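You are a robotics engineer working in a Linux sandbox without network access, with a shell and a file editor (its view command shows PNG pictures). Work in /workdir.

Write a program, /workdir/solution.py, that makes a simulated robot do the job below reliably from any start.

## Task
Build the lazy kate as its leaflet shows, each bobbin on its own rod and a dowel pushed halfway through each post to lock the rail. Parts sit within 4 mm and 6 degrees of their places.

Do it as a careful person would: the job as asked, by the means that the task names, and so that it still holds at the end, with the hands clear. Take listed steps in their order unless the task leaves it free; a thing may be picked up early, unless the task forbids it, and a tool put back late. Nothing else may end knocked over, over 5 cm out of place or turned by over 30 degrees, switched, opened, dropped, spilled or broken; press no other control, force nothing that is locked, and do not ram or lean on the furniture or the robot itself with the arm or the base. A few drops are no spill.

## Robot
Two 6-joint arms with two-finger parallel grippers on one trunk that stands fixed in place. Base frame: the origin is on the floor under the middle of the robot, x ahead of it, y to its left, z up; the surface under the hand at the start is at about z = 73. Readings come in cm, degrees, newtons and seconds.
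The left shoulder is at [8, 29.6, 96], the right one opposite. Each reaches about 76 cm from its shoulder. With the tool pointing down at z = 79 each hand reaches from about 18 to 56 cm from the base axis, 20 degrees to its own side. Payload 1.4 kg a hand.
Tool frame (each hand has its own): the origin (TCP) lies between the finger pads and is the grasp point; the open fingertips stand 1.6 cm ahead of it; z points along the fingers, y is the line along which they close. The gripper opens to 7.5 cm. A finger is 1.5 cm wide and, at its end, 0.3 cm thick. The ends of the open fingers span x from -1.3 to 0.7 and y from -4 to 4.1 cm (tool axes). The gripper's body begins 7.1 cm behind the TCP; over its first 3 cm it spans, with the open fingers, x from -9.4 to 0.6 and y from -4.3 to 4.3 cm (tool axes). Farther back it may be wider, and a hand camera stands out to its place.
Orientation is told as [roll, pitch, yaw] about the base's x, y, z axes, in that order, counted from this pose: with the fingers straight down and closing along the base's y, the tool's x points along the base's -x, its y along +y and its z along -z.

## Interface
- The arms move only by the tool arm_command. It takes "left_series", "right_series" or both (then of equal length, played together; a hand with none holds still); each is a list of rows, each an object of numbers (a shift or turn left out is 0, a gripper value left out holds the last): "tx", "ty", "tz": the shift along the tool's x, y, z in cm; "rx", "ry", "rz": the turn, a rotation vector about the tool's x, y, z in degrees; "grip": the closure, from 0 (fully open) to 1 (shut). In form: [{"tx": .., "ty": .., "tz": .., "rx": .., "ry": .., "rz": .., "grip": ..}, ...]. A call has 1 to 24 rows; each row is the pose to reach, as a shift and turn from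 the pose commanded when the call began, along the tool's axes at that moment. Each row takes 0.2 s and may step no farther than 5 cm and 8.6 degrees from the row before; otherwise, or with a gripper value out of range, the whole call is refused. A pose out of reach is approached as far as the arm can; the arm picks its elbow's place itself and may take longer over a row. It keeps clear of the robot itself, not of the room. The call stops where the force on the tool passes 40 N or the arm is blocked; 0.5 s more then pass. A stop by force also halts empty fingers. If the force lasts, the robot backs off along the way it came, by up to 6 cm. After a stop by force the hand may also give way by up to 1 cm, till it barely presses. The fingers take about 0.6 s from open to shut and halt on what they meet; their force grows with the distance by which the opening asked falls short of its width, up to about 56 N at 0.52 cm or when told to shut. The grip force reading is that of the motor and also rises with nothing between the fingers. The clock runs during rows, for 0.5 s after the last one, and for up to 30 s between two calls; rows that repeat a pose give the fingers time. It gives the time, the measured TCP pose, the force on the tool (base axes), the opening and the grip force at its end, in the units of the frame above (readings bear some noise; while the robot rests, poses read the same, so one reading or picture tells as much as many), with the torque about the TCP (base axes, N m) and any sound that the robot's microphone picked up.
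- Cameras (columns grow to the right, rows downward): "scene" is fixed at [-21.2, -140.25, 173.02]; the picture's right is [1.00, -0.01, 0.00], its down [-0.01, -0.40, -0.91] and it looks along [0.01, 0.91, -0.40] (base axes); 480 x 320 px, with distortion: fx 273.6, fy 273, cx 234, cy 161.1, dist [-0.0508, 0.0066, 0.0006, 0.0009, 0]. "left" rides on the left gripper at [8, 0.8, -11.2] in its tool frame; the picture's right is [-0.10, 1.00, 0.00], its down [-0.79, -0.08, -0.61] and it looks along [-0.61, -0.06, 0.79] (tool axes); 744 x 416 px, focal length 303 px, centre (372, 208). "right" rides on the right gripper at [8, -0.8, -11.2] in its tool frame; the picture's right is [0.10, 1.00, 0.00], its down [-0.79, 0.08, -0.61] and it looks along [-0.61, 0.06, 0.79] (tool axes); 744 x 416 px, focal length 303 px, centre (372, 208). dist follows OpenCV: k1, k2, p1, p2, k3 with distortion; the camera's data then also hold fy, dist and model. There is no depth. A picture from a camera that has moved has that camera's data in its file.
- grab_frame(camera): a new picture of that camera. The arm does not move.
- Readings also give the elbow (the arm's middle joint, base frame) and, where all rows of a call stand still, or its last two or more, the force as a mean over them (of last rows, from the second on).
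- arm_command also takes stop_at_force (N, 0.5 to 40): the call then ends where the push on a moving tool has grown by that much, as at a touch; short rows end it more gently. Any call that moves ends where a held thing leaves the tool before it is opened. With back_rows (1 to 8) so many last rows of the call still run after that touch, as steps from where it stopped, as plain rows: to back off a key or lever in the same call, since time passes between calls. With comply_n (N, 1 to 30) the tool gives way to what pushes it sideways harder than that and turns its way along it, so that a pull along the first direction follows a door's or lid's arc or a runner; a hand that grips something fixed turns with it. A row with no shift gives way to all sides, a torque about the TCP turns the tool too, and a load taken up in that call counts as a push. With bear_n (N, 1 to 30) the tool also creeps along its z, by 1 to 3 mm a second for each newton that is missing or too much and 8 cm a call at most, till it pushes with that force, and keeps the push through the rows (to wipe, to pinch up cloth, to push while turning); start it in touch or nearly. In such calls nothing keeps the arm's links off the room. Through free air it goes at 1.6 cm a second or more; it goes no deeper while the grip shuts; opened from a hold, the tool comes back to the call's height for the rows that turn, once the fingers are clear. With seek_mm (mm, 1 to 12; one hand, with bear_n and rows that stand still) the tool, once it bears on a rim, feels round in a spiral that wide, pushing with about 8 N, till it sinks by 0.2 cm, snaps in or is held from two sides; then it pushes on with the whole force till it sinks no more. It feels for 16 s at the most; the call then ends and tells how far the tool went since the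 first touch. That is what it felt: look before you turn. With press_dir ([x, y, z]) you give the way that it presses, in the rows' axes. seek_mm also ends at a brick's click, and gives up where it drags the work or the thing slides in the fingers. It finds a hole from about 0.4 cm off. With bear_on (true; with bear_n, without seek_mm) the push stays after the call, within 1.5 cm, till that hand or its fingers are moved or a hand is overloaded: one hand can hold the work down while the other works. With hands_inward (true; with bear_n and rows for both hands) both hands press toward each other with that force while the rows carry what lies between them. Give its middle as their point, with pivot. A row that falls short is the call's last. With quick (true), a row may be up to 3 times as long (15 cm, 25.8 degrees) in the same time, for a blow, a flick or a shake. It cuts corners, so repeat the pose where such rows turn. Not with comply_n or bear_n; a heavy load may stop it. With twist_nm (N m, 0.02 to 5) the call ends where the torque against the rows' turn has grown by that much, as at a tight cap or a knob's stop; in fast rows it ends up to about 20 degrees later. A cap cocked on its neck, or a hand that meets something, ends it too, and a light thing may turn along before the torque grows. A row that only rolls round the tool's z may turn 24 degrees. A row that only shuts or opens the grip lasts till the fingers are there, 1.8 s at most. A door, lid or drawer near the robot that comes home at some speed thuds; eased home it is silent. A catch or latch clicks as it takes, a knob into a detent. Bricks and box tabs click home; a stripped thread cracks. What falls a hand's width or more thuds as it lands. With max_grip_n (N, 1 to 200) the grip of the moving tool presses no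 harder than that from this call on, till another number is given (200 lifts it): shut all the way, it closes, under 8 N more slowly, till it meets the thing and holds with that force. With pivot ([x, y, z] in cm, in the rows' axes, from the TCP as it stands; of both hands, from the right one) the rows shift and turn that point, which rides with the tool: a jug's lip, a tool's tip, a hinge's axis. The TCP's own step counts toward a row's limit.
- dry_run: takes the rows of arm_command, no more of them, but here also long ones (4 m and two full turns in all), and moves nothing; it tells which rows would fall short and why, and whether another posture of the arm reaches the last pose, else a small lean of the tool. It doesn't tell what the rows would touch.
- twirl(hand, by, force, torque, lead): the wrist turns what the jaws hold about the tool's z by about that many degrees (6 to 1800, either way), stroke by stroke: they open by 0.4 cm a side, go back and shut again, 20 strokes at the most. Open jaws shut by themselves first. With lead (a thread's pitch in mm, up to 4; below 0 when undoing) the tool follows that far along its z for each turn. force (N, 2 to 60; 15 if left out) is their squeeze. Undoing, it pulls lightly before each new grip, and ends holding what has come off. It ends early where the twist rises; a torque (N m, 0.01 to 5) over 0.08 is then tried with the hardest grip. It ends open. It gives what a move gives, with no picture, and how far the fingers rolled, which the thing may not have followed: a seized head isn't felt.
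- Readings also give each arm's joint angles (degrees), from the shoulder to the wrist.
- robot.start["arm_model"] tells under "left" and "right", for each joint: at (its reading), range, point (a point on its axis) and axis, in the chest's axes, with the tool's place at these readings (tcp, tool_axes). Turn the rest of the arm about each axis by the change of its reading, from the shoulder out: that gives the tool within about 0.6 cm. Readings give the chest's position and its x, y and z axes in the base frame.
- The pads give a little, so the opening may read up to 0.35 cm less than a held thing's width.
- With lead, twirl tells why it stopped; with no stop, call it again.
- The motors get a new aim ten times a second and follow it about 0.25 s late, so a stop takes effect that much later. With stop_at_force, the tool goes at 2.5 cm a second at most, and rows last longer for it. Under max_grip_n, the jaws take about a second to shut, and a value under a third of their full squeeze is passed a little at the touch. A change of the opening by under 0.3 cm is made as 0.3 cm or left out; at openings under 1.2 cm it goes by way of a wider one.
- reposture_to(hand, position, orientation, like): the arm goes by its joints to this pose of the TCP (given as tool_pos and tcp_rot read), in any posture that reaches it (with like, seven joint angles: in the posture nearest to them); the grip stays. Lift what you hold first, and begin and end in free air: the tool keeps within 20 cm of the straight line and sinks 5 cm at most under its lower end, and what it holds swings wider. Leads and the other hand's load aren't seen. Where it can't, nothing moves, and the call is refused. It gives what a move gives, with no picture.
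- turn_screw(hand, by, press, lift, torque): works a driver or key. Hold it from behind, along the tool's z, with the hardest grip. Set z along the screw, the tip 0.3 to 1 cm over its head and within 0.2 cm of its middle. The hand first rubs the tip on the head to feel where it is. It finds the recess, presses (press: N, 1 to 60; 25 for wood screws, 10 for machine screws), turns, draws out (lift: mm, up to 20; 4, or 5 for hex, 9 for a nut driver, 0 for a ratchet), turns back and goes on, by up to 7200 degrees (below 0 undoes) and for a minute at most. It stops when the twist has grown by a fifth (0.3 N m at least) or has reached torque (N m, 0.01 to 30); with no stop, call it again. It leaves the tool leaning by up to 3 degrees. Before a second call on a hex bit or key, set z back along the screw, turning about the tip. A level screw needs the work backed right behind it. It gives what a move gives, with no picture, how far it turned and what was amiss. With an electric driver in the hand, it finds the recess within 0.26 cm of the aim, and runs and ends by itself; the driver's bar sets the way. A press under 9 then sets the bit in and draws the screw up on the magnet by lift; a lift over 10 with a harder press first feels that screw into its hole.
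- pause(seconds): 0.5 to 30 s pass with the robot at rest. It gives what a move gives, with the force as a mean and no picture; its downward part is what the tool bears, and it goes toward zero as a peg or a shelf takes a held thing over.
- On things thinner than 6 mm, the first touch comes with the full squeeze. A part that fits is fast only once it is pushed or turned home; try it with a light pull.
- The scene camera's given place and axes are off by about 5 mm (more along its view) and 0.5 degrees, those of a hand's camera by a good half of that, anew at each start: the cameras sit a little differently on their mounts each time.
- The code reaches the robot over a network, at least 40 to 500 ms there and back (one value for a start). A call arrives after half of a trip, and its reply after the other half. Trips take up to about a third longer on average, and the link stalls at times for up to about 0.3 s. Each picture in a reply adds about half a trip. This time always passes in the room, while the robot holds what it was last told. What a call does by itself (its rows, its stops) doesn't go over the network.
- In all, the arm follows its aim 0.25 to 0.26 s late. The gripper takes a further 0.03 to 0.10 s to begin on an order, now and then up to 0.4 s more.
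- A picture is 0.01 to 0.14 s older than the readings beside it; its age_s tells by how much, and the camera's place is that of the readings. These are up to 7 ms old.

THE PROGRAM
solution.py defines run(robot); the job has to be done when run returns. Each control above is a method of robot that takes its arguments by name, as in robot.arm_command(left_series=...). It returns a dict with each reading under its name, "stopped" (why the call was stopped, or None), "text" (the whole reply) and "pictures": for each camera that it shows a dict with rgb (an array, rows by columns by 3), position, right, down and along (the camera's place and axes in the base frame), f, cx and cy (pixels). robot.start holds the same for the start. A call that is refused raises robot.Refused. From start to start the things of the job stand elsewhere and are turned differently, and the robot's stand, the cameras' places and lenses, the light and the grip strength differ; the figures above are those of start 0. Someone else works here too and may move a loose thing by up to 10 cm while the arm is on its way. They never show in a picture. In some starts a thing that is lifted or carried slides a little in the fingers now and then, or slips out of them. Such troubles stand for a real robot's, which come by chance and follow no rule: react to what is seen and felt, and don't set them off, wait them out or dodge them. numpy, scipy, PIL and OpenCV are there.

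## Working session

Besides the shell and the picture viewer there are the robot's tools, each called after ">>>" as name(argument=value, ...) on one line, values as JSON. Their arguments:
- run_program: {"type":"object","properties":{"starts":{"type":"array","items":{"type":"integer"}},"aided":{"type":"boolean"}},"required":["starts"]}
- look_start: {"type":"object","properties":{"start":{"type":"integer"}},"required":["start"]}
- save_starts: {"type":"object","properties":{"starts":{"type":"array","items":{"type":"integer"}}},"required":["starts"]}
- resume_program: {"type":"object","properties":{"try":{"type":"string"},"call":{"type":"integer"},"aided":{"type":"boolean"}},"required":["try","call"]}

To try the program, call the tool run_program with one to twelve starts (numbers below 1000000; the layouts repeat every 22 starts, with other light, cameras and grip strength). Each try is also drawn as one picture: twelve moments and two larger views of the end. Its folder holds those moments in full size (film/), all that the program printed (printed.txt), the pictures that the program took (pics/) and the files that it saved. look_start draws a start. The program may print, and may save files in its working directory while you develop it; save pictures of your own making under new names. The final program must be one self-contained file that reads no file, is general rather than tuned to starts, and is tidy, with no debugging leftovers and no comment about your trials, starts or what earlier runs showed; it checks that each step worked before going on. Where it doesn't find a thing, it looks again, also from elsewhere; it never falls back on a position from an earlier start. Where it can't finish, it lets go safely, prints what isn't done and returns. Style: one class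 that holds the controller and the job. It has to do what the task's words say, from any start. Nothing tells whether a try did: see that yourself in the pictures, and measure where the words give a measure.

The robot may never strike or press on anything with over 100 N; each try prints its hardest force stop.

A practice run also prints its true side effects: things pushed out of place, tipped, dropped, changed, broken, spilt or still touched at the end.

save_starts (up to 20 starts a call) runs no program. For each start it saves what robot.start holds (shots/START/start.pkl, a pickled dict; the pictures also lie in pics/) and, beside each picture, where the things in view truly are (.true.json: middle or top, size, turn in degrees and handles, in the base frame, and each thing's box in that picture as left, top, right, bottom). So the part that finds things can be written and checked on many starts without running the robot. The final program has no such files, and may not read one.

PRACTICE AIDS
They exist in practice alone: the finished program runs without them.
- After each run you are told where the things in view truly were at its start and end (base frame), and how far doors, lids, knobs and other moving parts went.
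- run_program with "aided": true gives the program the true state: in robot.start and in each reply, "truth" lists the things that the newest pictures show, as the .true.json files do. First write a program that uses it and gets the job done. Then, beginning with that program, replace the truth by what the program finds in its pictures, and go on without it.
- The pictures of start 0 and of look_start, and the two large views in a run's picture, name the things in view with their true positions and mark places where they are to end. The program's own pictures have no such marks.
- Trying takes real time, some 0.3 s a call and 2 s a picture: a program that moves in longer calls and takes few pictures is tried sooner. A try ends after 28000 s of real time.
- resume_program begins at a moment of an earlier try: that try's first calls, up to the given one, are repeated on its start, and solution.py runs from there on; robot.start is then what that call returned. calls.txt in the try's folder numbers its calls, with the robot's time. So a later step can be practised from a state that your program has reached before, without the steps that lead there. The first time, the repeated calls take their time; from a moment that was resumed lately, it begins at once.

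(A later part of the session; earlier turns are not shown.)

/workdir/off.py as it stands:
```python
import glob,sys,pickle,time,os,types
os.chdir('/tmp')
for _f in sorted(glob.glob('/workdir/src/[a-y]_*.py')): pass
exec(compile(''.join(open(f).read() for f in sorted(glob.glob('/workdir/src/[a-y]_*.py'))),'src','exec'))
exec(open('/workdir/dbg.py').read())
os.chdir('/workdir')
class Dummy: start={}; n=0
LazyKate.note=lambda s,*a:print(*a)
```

```bash
cd /workdir && cat src/i_job.py dbg.py mk.py res.py lg
```

```text
    # ------------------------------------------------------------ joining

    def watch(self, arm, part, tools, seen_along):
        """Puts the other hand's camera where it sees the joint across a line of sight while this arm goes through some poses."""
        witness, joints, way = self.other(arm), joints_for(arm, np.array(tools)), part.seat[:3, 2]
        rises = (0.1, 1, 3) if part.hosts[0] is self.base or part.name == 'dowel' else (0.3, 2, -2, -4, -6)
        points = [mouth + way * rise for mouth in meeting_points(part, part.depth) for rise in rises]

        def crossing(rays):
            return 5 * np.linalg.norm(cross(unit(cross(rays, way)), unit(cross(seen_along, way))), axis=1)

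        tool = self.vantage(witness, points, (22, 26, 31, 36), crossing, [part] + without(part.hosts, [self.base]),
                            arm_balls(arm, joints, arm.gap + 1).reshape(-1, 4),
                            arm_balls(arm, joints, arm.gap + 1, load_balls(arm)).reshape(-1, 4))
        if tool is not None:
            self.travel(witness, tool)

    def sight_hosts(self, part, views):
        for host in part.hosts:
            self.sight(host, views, None if host is self.base else wobble(host.middle, 0.05, (2.5, 2.5, 0.5)))

    def observe(self, arm, jolt=1.0, earlier=()):
        """Updates the held part and its hosts by both cameras. Earlier views, if the hosts have not moved since, help."""
        views = [self.look(arm), self.look(self.other(arm))]
        self.track_held(arm, views, jolt)
        self.sight_hosts(arm.part, views + list(earlier))
        self.note('OFF', vars(misfit(arm.part)), self.truth(arm.part), '| host', self.truth(arm.part.hosts[0]), 'doubt %.3f' % mouth_doubt(arm.part))
        return views

    def study(self, arm, part, tools):
        """Views the hosts from more sides while it is unsure where their mouths are. Gives the views that were added."""
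        earlier = []
        for _ in range(3):
            views = self.observe(arm, 0.3 if earlier else 1.0, earlier)
            if mouth_doubt(part) < 0.045:
                break
            hide_balls(views[1], own_balls(arm))
            earlier.append(views[1])
            self.watch(arm, part, tools, part.seat[:3, 3] - views[1].frame[:3, 3])
        return earlier

    def enter(self, arm, part, aim, tools):
        """Lines the held part up with its hosts and starts it in."""
        way = -part.seat[:3, 2]
        for attempt in range(6):
            self.approach(arm, aim(part.depth + 1.8), way, stop_at_force=15)
            earlier = self.study(arm, part, tools)
            for _ in range(5):
                self.approach(arm, aim(part.depth + 0.55), way, stop_at_force=15)
                self.observe(arm, 0.2, earlier)
                error = cross(aim(part.depth + 0.55)[:3, 3] - arm.tool[:3, 3], way)
                self.note('ERR', error)
                if np.linalg.norm(error) < 0.12:
                    break
            stir = 0.2 if part.name == 'dowel' or attempt > 2 else 0.0
            self.approach(arm, aim(part.depth), way, 1.0, stir, stop_at_force=12)
            self.observe(arm)
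            if not is_entered(part) and part.hosts[0] is self.base:
                self.bear(arm, way, 12, seek_mm=4)
                self.observe(arm)
            if is_entered(part):
                return
        self.slide(arm, aim(part.depth + 2))
        raise RuntimeError(f'the {part.name} does not go in')

    def push_home(self, arm, part, aim, drop):
        """Slides the held part on to where it is let go."""
        way = -part.seat[:3, 2]
        bottoms = drop == 0 and way[2] < -0.5
        for attempt in range(5):
            if bottoms and attempt % 2:
                self.bear(arm, way, 6 + 7 * attempt)
            else:
                self.slide(arm, aim(drop - 0.15 * bottoms), 0.6 if part.depth > 5 else 0.3, 0.2 * (attempt > 1), stop_at_force=12)
            self.observe(arm)
            short = misfit(part).height - drop
            if short < (1.0 if drop else 0.17) and (short > -0.17 or drop or bottoms):
                return

    def sight_seated(self, part, views):
        """Looks for a part on its seat, or where it was let go near it."""
        last = part.frame
        for frame in (last, aim_for(part, 0)):
            part.frame = part.rest = frame
            part.spread = wobble(part.seat[:3, :3] @ part.middle, 0.1, 1.5)
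            if self.sight(part, views, spread_of(0.25, 2)):
                part.found = True
                return True
        part.frame = last
        return False

    def confirm(self, part, views):
        """Finds out where a part that was let go has come to rest, from elsewhere if the views at hand don't show it."""
        shun = []
        for _ in range(3):
            if views[0] is not None and self.sight_seated(part, views):
                self.sight_hosts(part, views)
                self.note('CONFIRM', part.name, vars(misfit(part)), self.truth(part))
                return is_home(part)
            shun += [unit(part.seat[:3, 3] - view.frame[:3, 3]) for view in views if view is not None]
            views = [self.view_of(extremes(part), (22, 27, 33), shun, [part])]
        part.found = False
        return False

    def join(self, part, plan):
        """Puts the held part on its seat, or as near as this grip allows, and lets go. Tells whether it is home."""
        arm = plan.arm

        def aim(height):
            return aim_for(part, height) @ plan.twin @ inverse(arm.hold)

        top = misfit(part).height if is_entered(part) else part.depth + 2.5
        tools = [aim(height) for height in np.linspace(top, plan.drop, 4)]
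        self.make_way(arm, tools, arm.gap + 1)
        if not is_entered(part):
            self.travel(arm, tools[0])
        tools.append(tools[-1] @ pose((0, 0, -5)))
        self.watch(arm, part, tools, meeting_points(part, part.depth).mean(0) - (tools[0] @ arm.camera)[:3, 3])
        if not is_entered(part):
            self.enter(arm, part, aim, tools)
        self.push_home(arm, part, aim, plan.drop)
        self.let_go(arm)
        part.loose = False
        if plan.drop and part.seat[2, 2] > 0.5:
            part.frame = aim_for(part, 0) @ plan.twin
        return self.confirm(part, [self.look(arm), self.look(self.other(arm))])

    # ------------------------------------------------------------ the job

    def install(self, part):
        trouble = RuntimeError(f'the {part.name} does not sit right')
        for _ in range(8):
            try:
                self.search()
                held = any(arm.part is part for arm in self.arms)
                if (not held and is_home(part)) or self.join(part, self.fetch(part)):
                    settle(part)
                    return
            except RuntimeError as error:
                trouble = error
                self.note('TROUBLE', error)
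        raise trouble

    def leave(self):
        """Sets down what is still held and takes both hands away."""
        for arm in self.arms:
            try:
                if arm.part and is_entered(arm.part):
                    self.let_go(arm)
                elif arm.part:
                    self.set_down(arm.part, self.plan_detour(arm.part, aimless=True))
            except RuntimeError as error:
                print(f'Could not set the part down: {error}.')
        for arm in sorted(self.arms, key=lambda arm: -arm.tool[2, 3]):
            try:
                self.park(arm)
            except RuntimeError as error:
                print(f'Could not park: {error}.')

    def build(self):
        try:
            if self.unknown:
                self.find_kit()
            for part in self.parts:
                if not part.seated:
                    self.note('STEP', part.name, self.save(part))
                    self.install(part)
            print('The lazy kate is built.')
        except RuntimeError as error:
            print(f'Stopped because {error}. Not fitted:', ', '.join(part.name for part in self.parts if not part.seated))
        self.leave()


import pickle, time, traceback, os, zlib
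np.set_printoptions(precision=2, suppress=True, linewidth=250, legacy='1.25')
class Rec:
    def __init__(s, robot): s.r=robot; s.start=robot.start; s.Refused=robot.Refused; s.n=0; s.truth=robot.start.get('truth'); s.pics=0; s.states=[]; s.t=0
    def __getattr__(s, name):
        f=getattr(s.r,name)
        def g(**kw):
            rep=f(**kw); s.n+=1; s.t=rep.get('time',s.t)
            if name=='grab_frame': s.pics+=1
            if rep.get('truth'): s.truth=rep['truth']
            return rep
        return g
OUT=open('notes.txt','w')
def _fmt(a):
    if isinstance(a,dict): return ' '.join(f'{k}={v:.2f}' for k,v in a.items())
    return a
def _note(self,*a): print(f'[{self.robot.n}]',*map(_fmt,a),file=OUT,flush=True)
def _trace(self,arm,rows,options,r):
    s=arm.side
    extra=[l for l in r['text'].split('\n') if l.strip() and not any(l.startswith(k) for k in ('time','left_','right_','chest','truth','  ','left joints','right joints'))]
    self.note(f"t={r['time']} {s} n={len(rows)} {({a:b for a,b in options.items() if a!='press_dir'} or '')} tool={arm.tool[:3,3]} F={r[s+'_wrist_force']} gap={arm.gap}",*(['STOP',r['stopped']] if r['stopped'] else []), ' | '.join(extra)[:400])
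def _truth(self,part):
    T=self.robot.truth
    if not T: return ''
    T=T['things'] if isinstance(T,dict) else T
    c=inverse(self.left.foot)[:3,3]; K=np.array([41.5 if c[0]<44 else 46.5,round((c[1]-3)/5)*5+3,73.9])
    key={'base':'kate base','rod':'steel','post':'post','rail':'top rail','peg':'tension peg'}.get(part.name,part.name.split()[0]+(' plying' if 'bobbin' in part.name else ''))
    m=carry(part.frame,part.middle); L=[(np.array(t['centre'])-K,t['tilt']) for t in T if key in t['name'] and not (part.name=='rail' and 0)]
    if not L: return 'est %s'%m
    p,tl=min(L,key=lambda e:np.linalg.norm(e[0]-m)); return f'est {m} true {p} tilt {tl}'
def _save(self,part):
    r=self.robot; self.robot=None; name=f'ck_{r.n}.pkl'
    pickle.dump(dict(vars(self)),open(name,'wb')); self.robot=r; return f'{name} t={r.t} cpu={time.process_time():.0f}'
_look=LazyKate.look
def _look2(self,arm):
    v=_look(self,arm); r=self.robot
    if hasattr(r,'states'): r.states.append(dict(n=r.n,pic=r.pics,side=arm.side,frame=v.frame,hidden=zlib.compress(np.packbits(v.hidden).tobytes()),parts=[(p.frame,p.found) for p in self.parts],base=self.base.frame,tool=arm.tool,gap=arm.gap))
    return v
LazyKate.note=_note; LazyKate.trace=_trace; LazyKate.truth=_truth; LazyKate.save=_save; LazyKate.look=_look2
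def restore(robot,path):
    k=LazyKate.__new__(LazyKate); vars(k).update(pickle.load(open(path,'rb'))); k.robot=robot
    k.table.solids=TABLE; k.board.solids=BOARD; k.base.solids=BASE; k.leaflet.solids=LEAFLET
    k.base.doubt=IN_FENCE
    fresh=[p for s in list_steps(k.base) for p in s]
    for p,f in zip(k.parts,fresh): vars(p).update(KINDS[p.name]); p.seat=f.seat; [setattr(p,a,b) for a,b in vars(f).items() if not hasattr(p,a)]
    return k
def main(robot): LazyKate(robot).build()
def run(robot):
    rec=Rec(robot); t0=time.time(); c0=time.process_time()
    try: main(rec)
    except Exception: traceback.print_exc(file=OUT); print(traceback.format_exc()[-900:])
    pickle.dump(rec.states,open('states.pkl','wb'))
    print('calls',rec.n,'real',round(time.time()-t0),'cpu',round(time.process_time()-c0))
import glob,sys
src=''.join(open(f).read() for f in sorted(glob.glob('/workdir/src/[a-y]_*.py')))
out=src+'\n'+open('/workdir/dbg.py').read()+'\n'+''.join(open(f).read() for f in sys.argv[1:])
compile(out,'s','exec')
open('/workdir/solution.py','w').write(out)
# res.py RUN CALL : builds solution.py that resumes from that checkpoint
import sys,glob,subprocess
d=glob.glob(f'/workdir/runs/{sys.argv[1]}*')[0]
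open('/tmp/xr.py','w').write(f'''
def main(robot):
    k=restore(robot,'{d}/ck_{sys.argv[2]}.pkl'); robot.n={sys.argv[2]}
    for p in k.parts:
        if p.seated: settle(p)
    {sys.argv[3] if len(sys.argv)>3 else 'k.build()'}
''')
subprocess.run(['python','/workdir/mk.py','/tmp/xr.py'])
#!/bin/bash
grep -E "STEP|PLAN|CONFIRM|TROUBLE|SLID|GRIP F|ERR|OFF|miss|Traceback|Error|STOP${2:+|$2}" /workdir/runs/$1*/notes.txt | cut -c1-${W:-210}
```

```bash
cd /workdir && ls runs/021_start0 runs/021_start0/film | head -60; head -c 3000 runs/021_start0/notes.txt; cat runs/021_start0/printed.txt | head
```

```text
runs/021_start0:
calls.txt
ck_548.pkl
film
film.png
notes.txt
pics
printed.txt
solution.py
states.pkl

runs/021_start0/film:
00_0s.png
01_39s.png
02_78s.png
03_119s.png
04_155s.png
05_229s.png
06_287s.png
07_406s.png
08_504s.png
09_698s.png
10_820s.png
11_956s.png
[548] STEP dowel ck_548.pkl t=0 cpu=1
[548] PLAN dowel right 6.7 grip [1.35 0.   3.96] toolz [ 0.26  0.   -0.97] drop 2.0 stop None
[549] t=851.7 right n=1 {'max_grip_n': 200} tool=[ 2.67 -4.84 18.25] F=[4.1, 2.7, 0.4] gap=2.51 
[550] t=856.6 right n=21  tool=[-14.81 -24.06   8.4 ] F=[1.7, 1.8, -0.1] gap=2.51 
[551] anchor right 0.92 191 [ 0.16  0.06 -0.03 -0.03 -0.26  0.06]
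[551] sight dowel True 0.61 74 [ 0.    0.01 -0.03 -0.    0.89  0.17] scan
[551] sight peg True 0.97 39 [ 0.14 -0.03 -0.05 -0.07 -0.44  0.13] 
[552] t=858.6 right n=5  tool=[-13.78 -24.01   5.42] F=[-0.8, 0.9, 0.6] gap=2.51 
[553] anchor right 0.92 152 [ 0.08  0.04 -0.05  0.02 -0.27  0.08]
[553] sight dowel True 0.71 84 [-0.03 -0.02 -0.03 -0.    0.71  0.13] scan
[553] sight peg True 0.95 41 [ 0.1   0.   -0.02  0.1  -0.44 -3.56] 
[554] t=860.9 right n=6 {'stop_at_force': 15} tool=[-13.22 -24.02   2.89] F=[-0.6, 0.1, 1.7] gap=2.51 
[554] miss [0.05 0.   0.01]
[555] t=862.0 right n=1 {'max_grip_n': 200} tool=[-13.25 -24.04   2.82] F=[-2.3, -0.8, 1.4] gap=0.55 
[556] t=863.9 right n=6  tool=[-13.31 -24.12   5.6 ] F=[-0.5, 0.2, -1.6] gap=0.55 
[557] anchor right 0.94 170 [ 0.06  0.01 -0.07 -0.03 -0.18 -0.01]
[557] held own dowel True 0.94 32 [ 0.1  -0.02 -0.04 -0.15 -0.43 -0.11]
[557] PLAN dowel right 3.6 grip [1.3  0.01 3.98] toolz [ 0.25 -0.01 -0.97] drop 2.0 stop None
[558] t=867.5 left n=13  tool=[-19.04  26.14  27.67] F=[-0.1, 0.2, -1.3] gap=3.76 
[559] t=870.0 right n=9  tool=[ -5.6  -12.97  16.89] F=[-3.6, -2.1, -0.4] gap=0.55 
[560] t=874.0 left n=17  tool=[ 9.51 -2.69 20.47] F=[-4.8, 0.7, -0.8] gap=3.76 
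[561] t=876.5 right n=9 {'stop_at_force': 15} tool=[ -4.94 -12.62  16.54] F=[-4.3, -1.2, -1.9] gap=0.55 
[562] anchor right 0.94 249 [ 0.02  0.01  0.05 -0.31  0.09  0.03]
[563] anchor left 0.76 54 [-0.02  0.   -0.03 -0.08  0.12 -0.  ]
[563] held own dowel False 0.42 33 [-0.   -0.    0.08  0.18 -0.76 -0.54]
[563] held witness dowel True 0.95 38 [-0.05 -0.01  0.05 -0.13 -1.31  1.04]
[563] sight post True 0.66 146 [ 0.06  0.16  0.03 -0.28  0.37 -0.43] scan
[563] OFF height=5.53 aside=0.24 angle=0.92 est [ -4.23 -12.36  15.32] true [ -4.2 -12.4  15.3] tilt 10 | host est [  1.26 -12.64   8.73] true [  1.2 -12.8   8.8] tilt 0 doubt 0.041
[564] t=879.9 right n=9 {'stop_at_force': 15} tool=[ -3.89 -12.76  16.57] F=[-4.2, -1.5, -1.0] gap=0.55 
[565] anchor right 0.94 201 [ 0.02 -0.02  0.05 -0.18  0.09  0.02]
[566] anchor left 0.75 55 [-0.01  0.01 -0.02 -0.04  0.08  0.  ]
[566] held own dowel False 0.34 32 [ 0.03  0.01  0.01  0.17  0.36 -0.37]
[566] held witness dowel True 1.0 35 [-0.01 -0.01  0.04 -0.05  0.16  0.63]
[566] sight post True 0.66 146 [ 0.07  0.23  0.02 -0.44  0.55 -0.32] 
[566] OFF height=4.54 aside=0.05 angle=0.37 est [ -3.2  -12.5   15.38] true [ -3.2 -12.5  15.4] tilt 10 | host est [  1.27 -12.57   8.72] true [  1.2 -12.8   8.8] tilt 0 doubt 0.041
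[566] ERR [ 0.   -0.04  0.01]
[567] t=886.2 right n=24 {'stop_at_force': 12} tool=[ -2.8  -12.86  16.42] F=[-3.3, -1.1, Stopped because no hand can get at the dowel. Not fitted: dowel, dowel, peg, guide
calls 611 real 136 cpu 9
```

View /workdir/runs/021_start0/film.png

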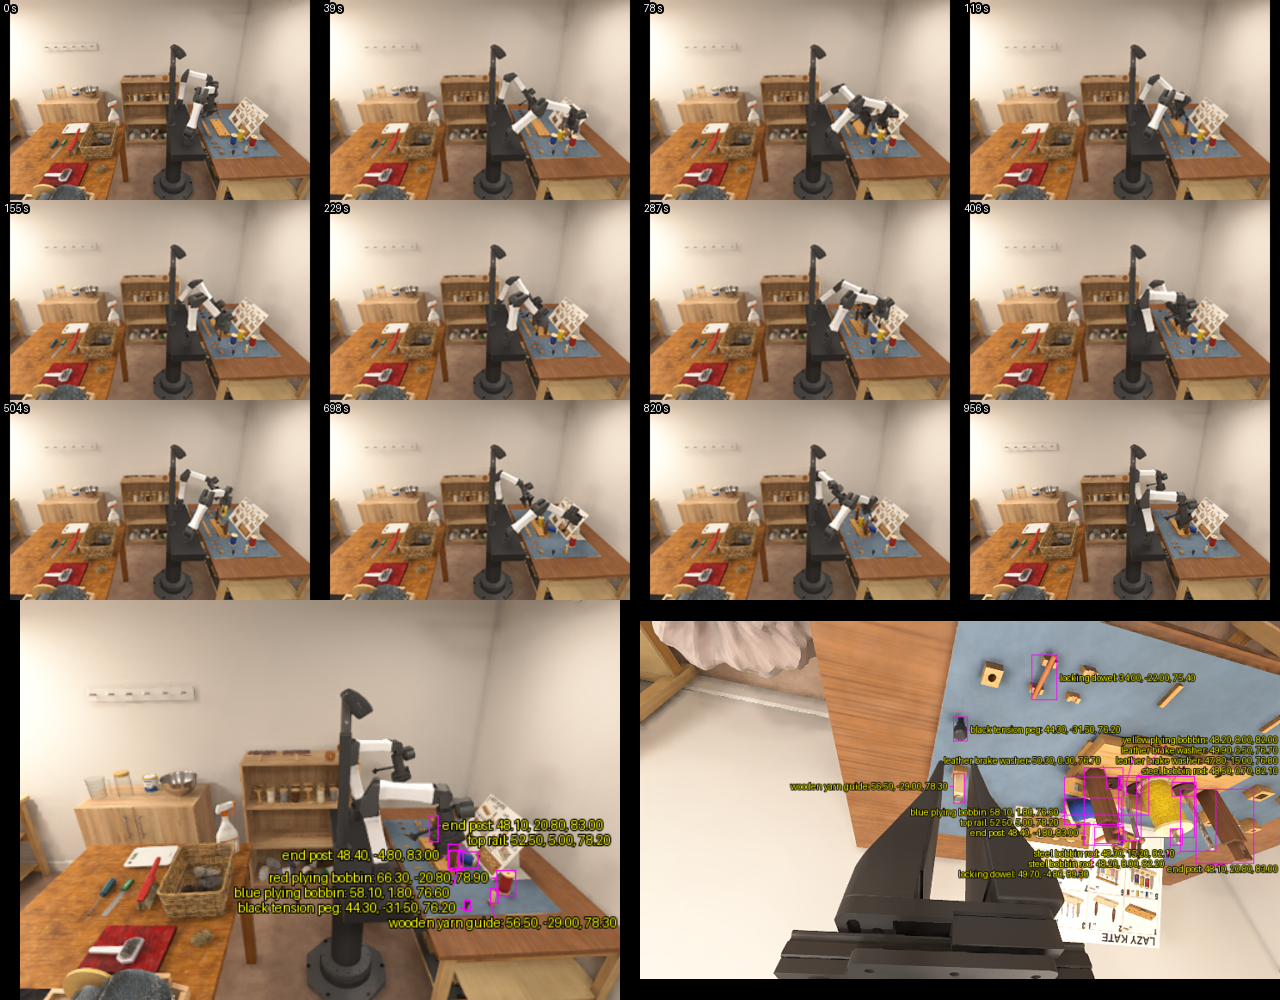

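```bash
cd /workdir && cat ed.py && cat offlib.py t7.py
```

```text
import re
def sub(f,a,b,n=1):
    f='/workdir/src/'+f+'.py'; s=open(f).read(); assert s.count(a)>=1,(f,a); open(f,'w').write(s.replace(a,b,n))
def redef(f,name,new):
    """replace a whole function or method"""
    f='/workdir/src/'+f+'.py'; s=open(f).read()
    m=re.search(r'^( *)def '+name+r'\(.*?\n(?=\n*(?:\1[^ \n]|[^ \n]|\Z))',s,re.S|re.M); assert m,name
    open(f,'w').write(s[:m.start()]+new.strip('\n')+'\n'+s[m.end():] if new else s[:m.start()]+s[m.end():].lstrip('\n'))
exec(open('/workdir/off.py').read())
import json
def layout(s):
    st=pickle.load(open(f'/workdir/shots/{s}/start.pkl','rb'))
    r=Dummy(); r.start=st
    k=LazyKate(r)
    T=json.load(open(f'/workdir/shots/{s}/pics/000_scene.true.json'))['things']
    for c in ('left','right'): T+=json.load(open(f'/workdir/shots/{s}/pics/000_{c}.true.json'))['things']
    g=[t for t in T if 'dowel' in t['name']]; K=np.array((g[0]['centre'][0]+12.5,max(t['centre'][1] for t in g)+24,73.9))
    for a in k.arms: a.foot=pose(-K); locate(a)
    k.unknown=[]; k.K=K
    for p in k.parts:
        if not p.loose: continue
        key={'rail':'top rail','peg':'tension peg'}.get(p.name,p.name.split()[0]+' plying')
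        t=next((t for t in T if key in t['name']),None)
        if t is None: print('no truth',p.name); p.found=True; continue
        c=np.array(t['centre'])-K
        if p.name=='rail': R=turn((0,0,t['yaw']+90))
        elif t['tilt']: R=turn((0,0,t['yaw']+90))@turn((0,90,0))
        else: R=np.eye(3)
        p.frame=p.rest=pose(c,R)@pose(-p.middle); p.found=True; p.spread=LYING
    return k
def put(arm,tool):
    arm.read_joints=joints_for(arm,tool); arm.read=reading_for(arm,joints_for(arm,tool)); arm.read_joints=backward(arm.linkage,arm.read); locate(arm)
def tdesc(tool):
    z=tool[:3,2]; return 'tilt %.0f head %.0f'%(np.degrees(np.arccos(-z[2])),np.degrees(np.arctan2(z[1],z[0])))
import zlib
def run_views(run):
    d=glob.glob(f'/workdir/runs/{run}*')[0]
    S=pickle.load(open(d+'/states.pkl','rb')); P=sorted((f for f in glob.glob(d+'/pics/*.png') if not os.path.basename(f).startswith('000_')),key=lambda f:int(os.path.basename(f).split('_')[0]))
    return d,S,P
def get_view(S,P,n):
    s=next(s for s in S if s['n']==n); f=P[s['pic']-1]
    j=json.load(open(f[:-4]+'.json')); j['rgb']=cv2.imread(f)[:,:,::-1]; v=make_view(j); v.name=f'{n}.png'; v.file=f
    v.frame=s['frame']; v.hidden=np.unpackbits(np.frombuffer(zlib.decompress(s['hidden']),np.uint8))[:v.hidden.size].reshape(v.hidden.shape)>0
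    return v,s
def set_state(k,s):
    for p,(f,fo) in zip(k.parts,s['parts']): p.frame=f; p.found=fo
    k.base.frame=s['base']
def load_ck(d):
    return restore(Dummy(),sorted(glob.glob(d+'/ck_*.pkl'),key=lambda f:int(f.split('_')[-1][:-4]))[-1])
_d=open('/workdir/dev.py').read(); exec(_d[_d.index('def draw('):])
exec(open('/workdir/offlib.py').read())
for s in map(int,sys.argv[1:]):
    k=layout(s); out=[]
    for p in k.parts:
        t0=time.process_time(); msg=''
        for it in range(4):
            pl=k.plan_direct(p)
            if pl is None:
                try: pl=k.plan_detour(p)
                except RuntimeError as e: msg+=' FAIL '+str(e); break
                msg+=f' DETOUR({pl.arm.side[0]} {pl.score:.1f} to {carry(pl.stop,p.middle)} z{pl.stop[:3,2]})'; p.frame=pl.stop; continue
            seat=aim_for(p,pl.drop)@pl.twin
            msg+=f' {pl.arm.side[0]} {pl.score:.1f} d{pl.drop} [{tdesc(p.frame@pl.grip)} > {tdesc(seat@pl.grip)}]'
            if pl.drop and p.name=='dowel': p.frame=seat; continue
            break
        p.frame=aim_for(p,0); out.append(f'  {p.name}:{msg} ({time.process_time()-t0:.1f}s)')
    print('==',s,k.K); print('\n'.join(out))
```

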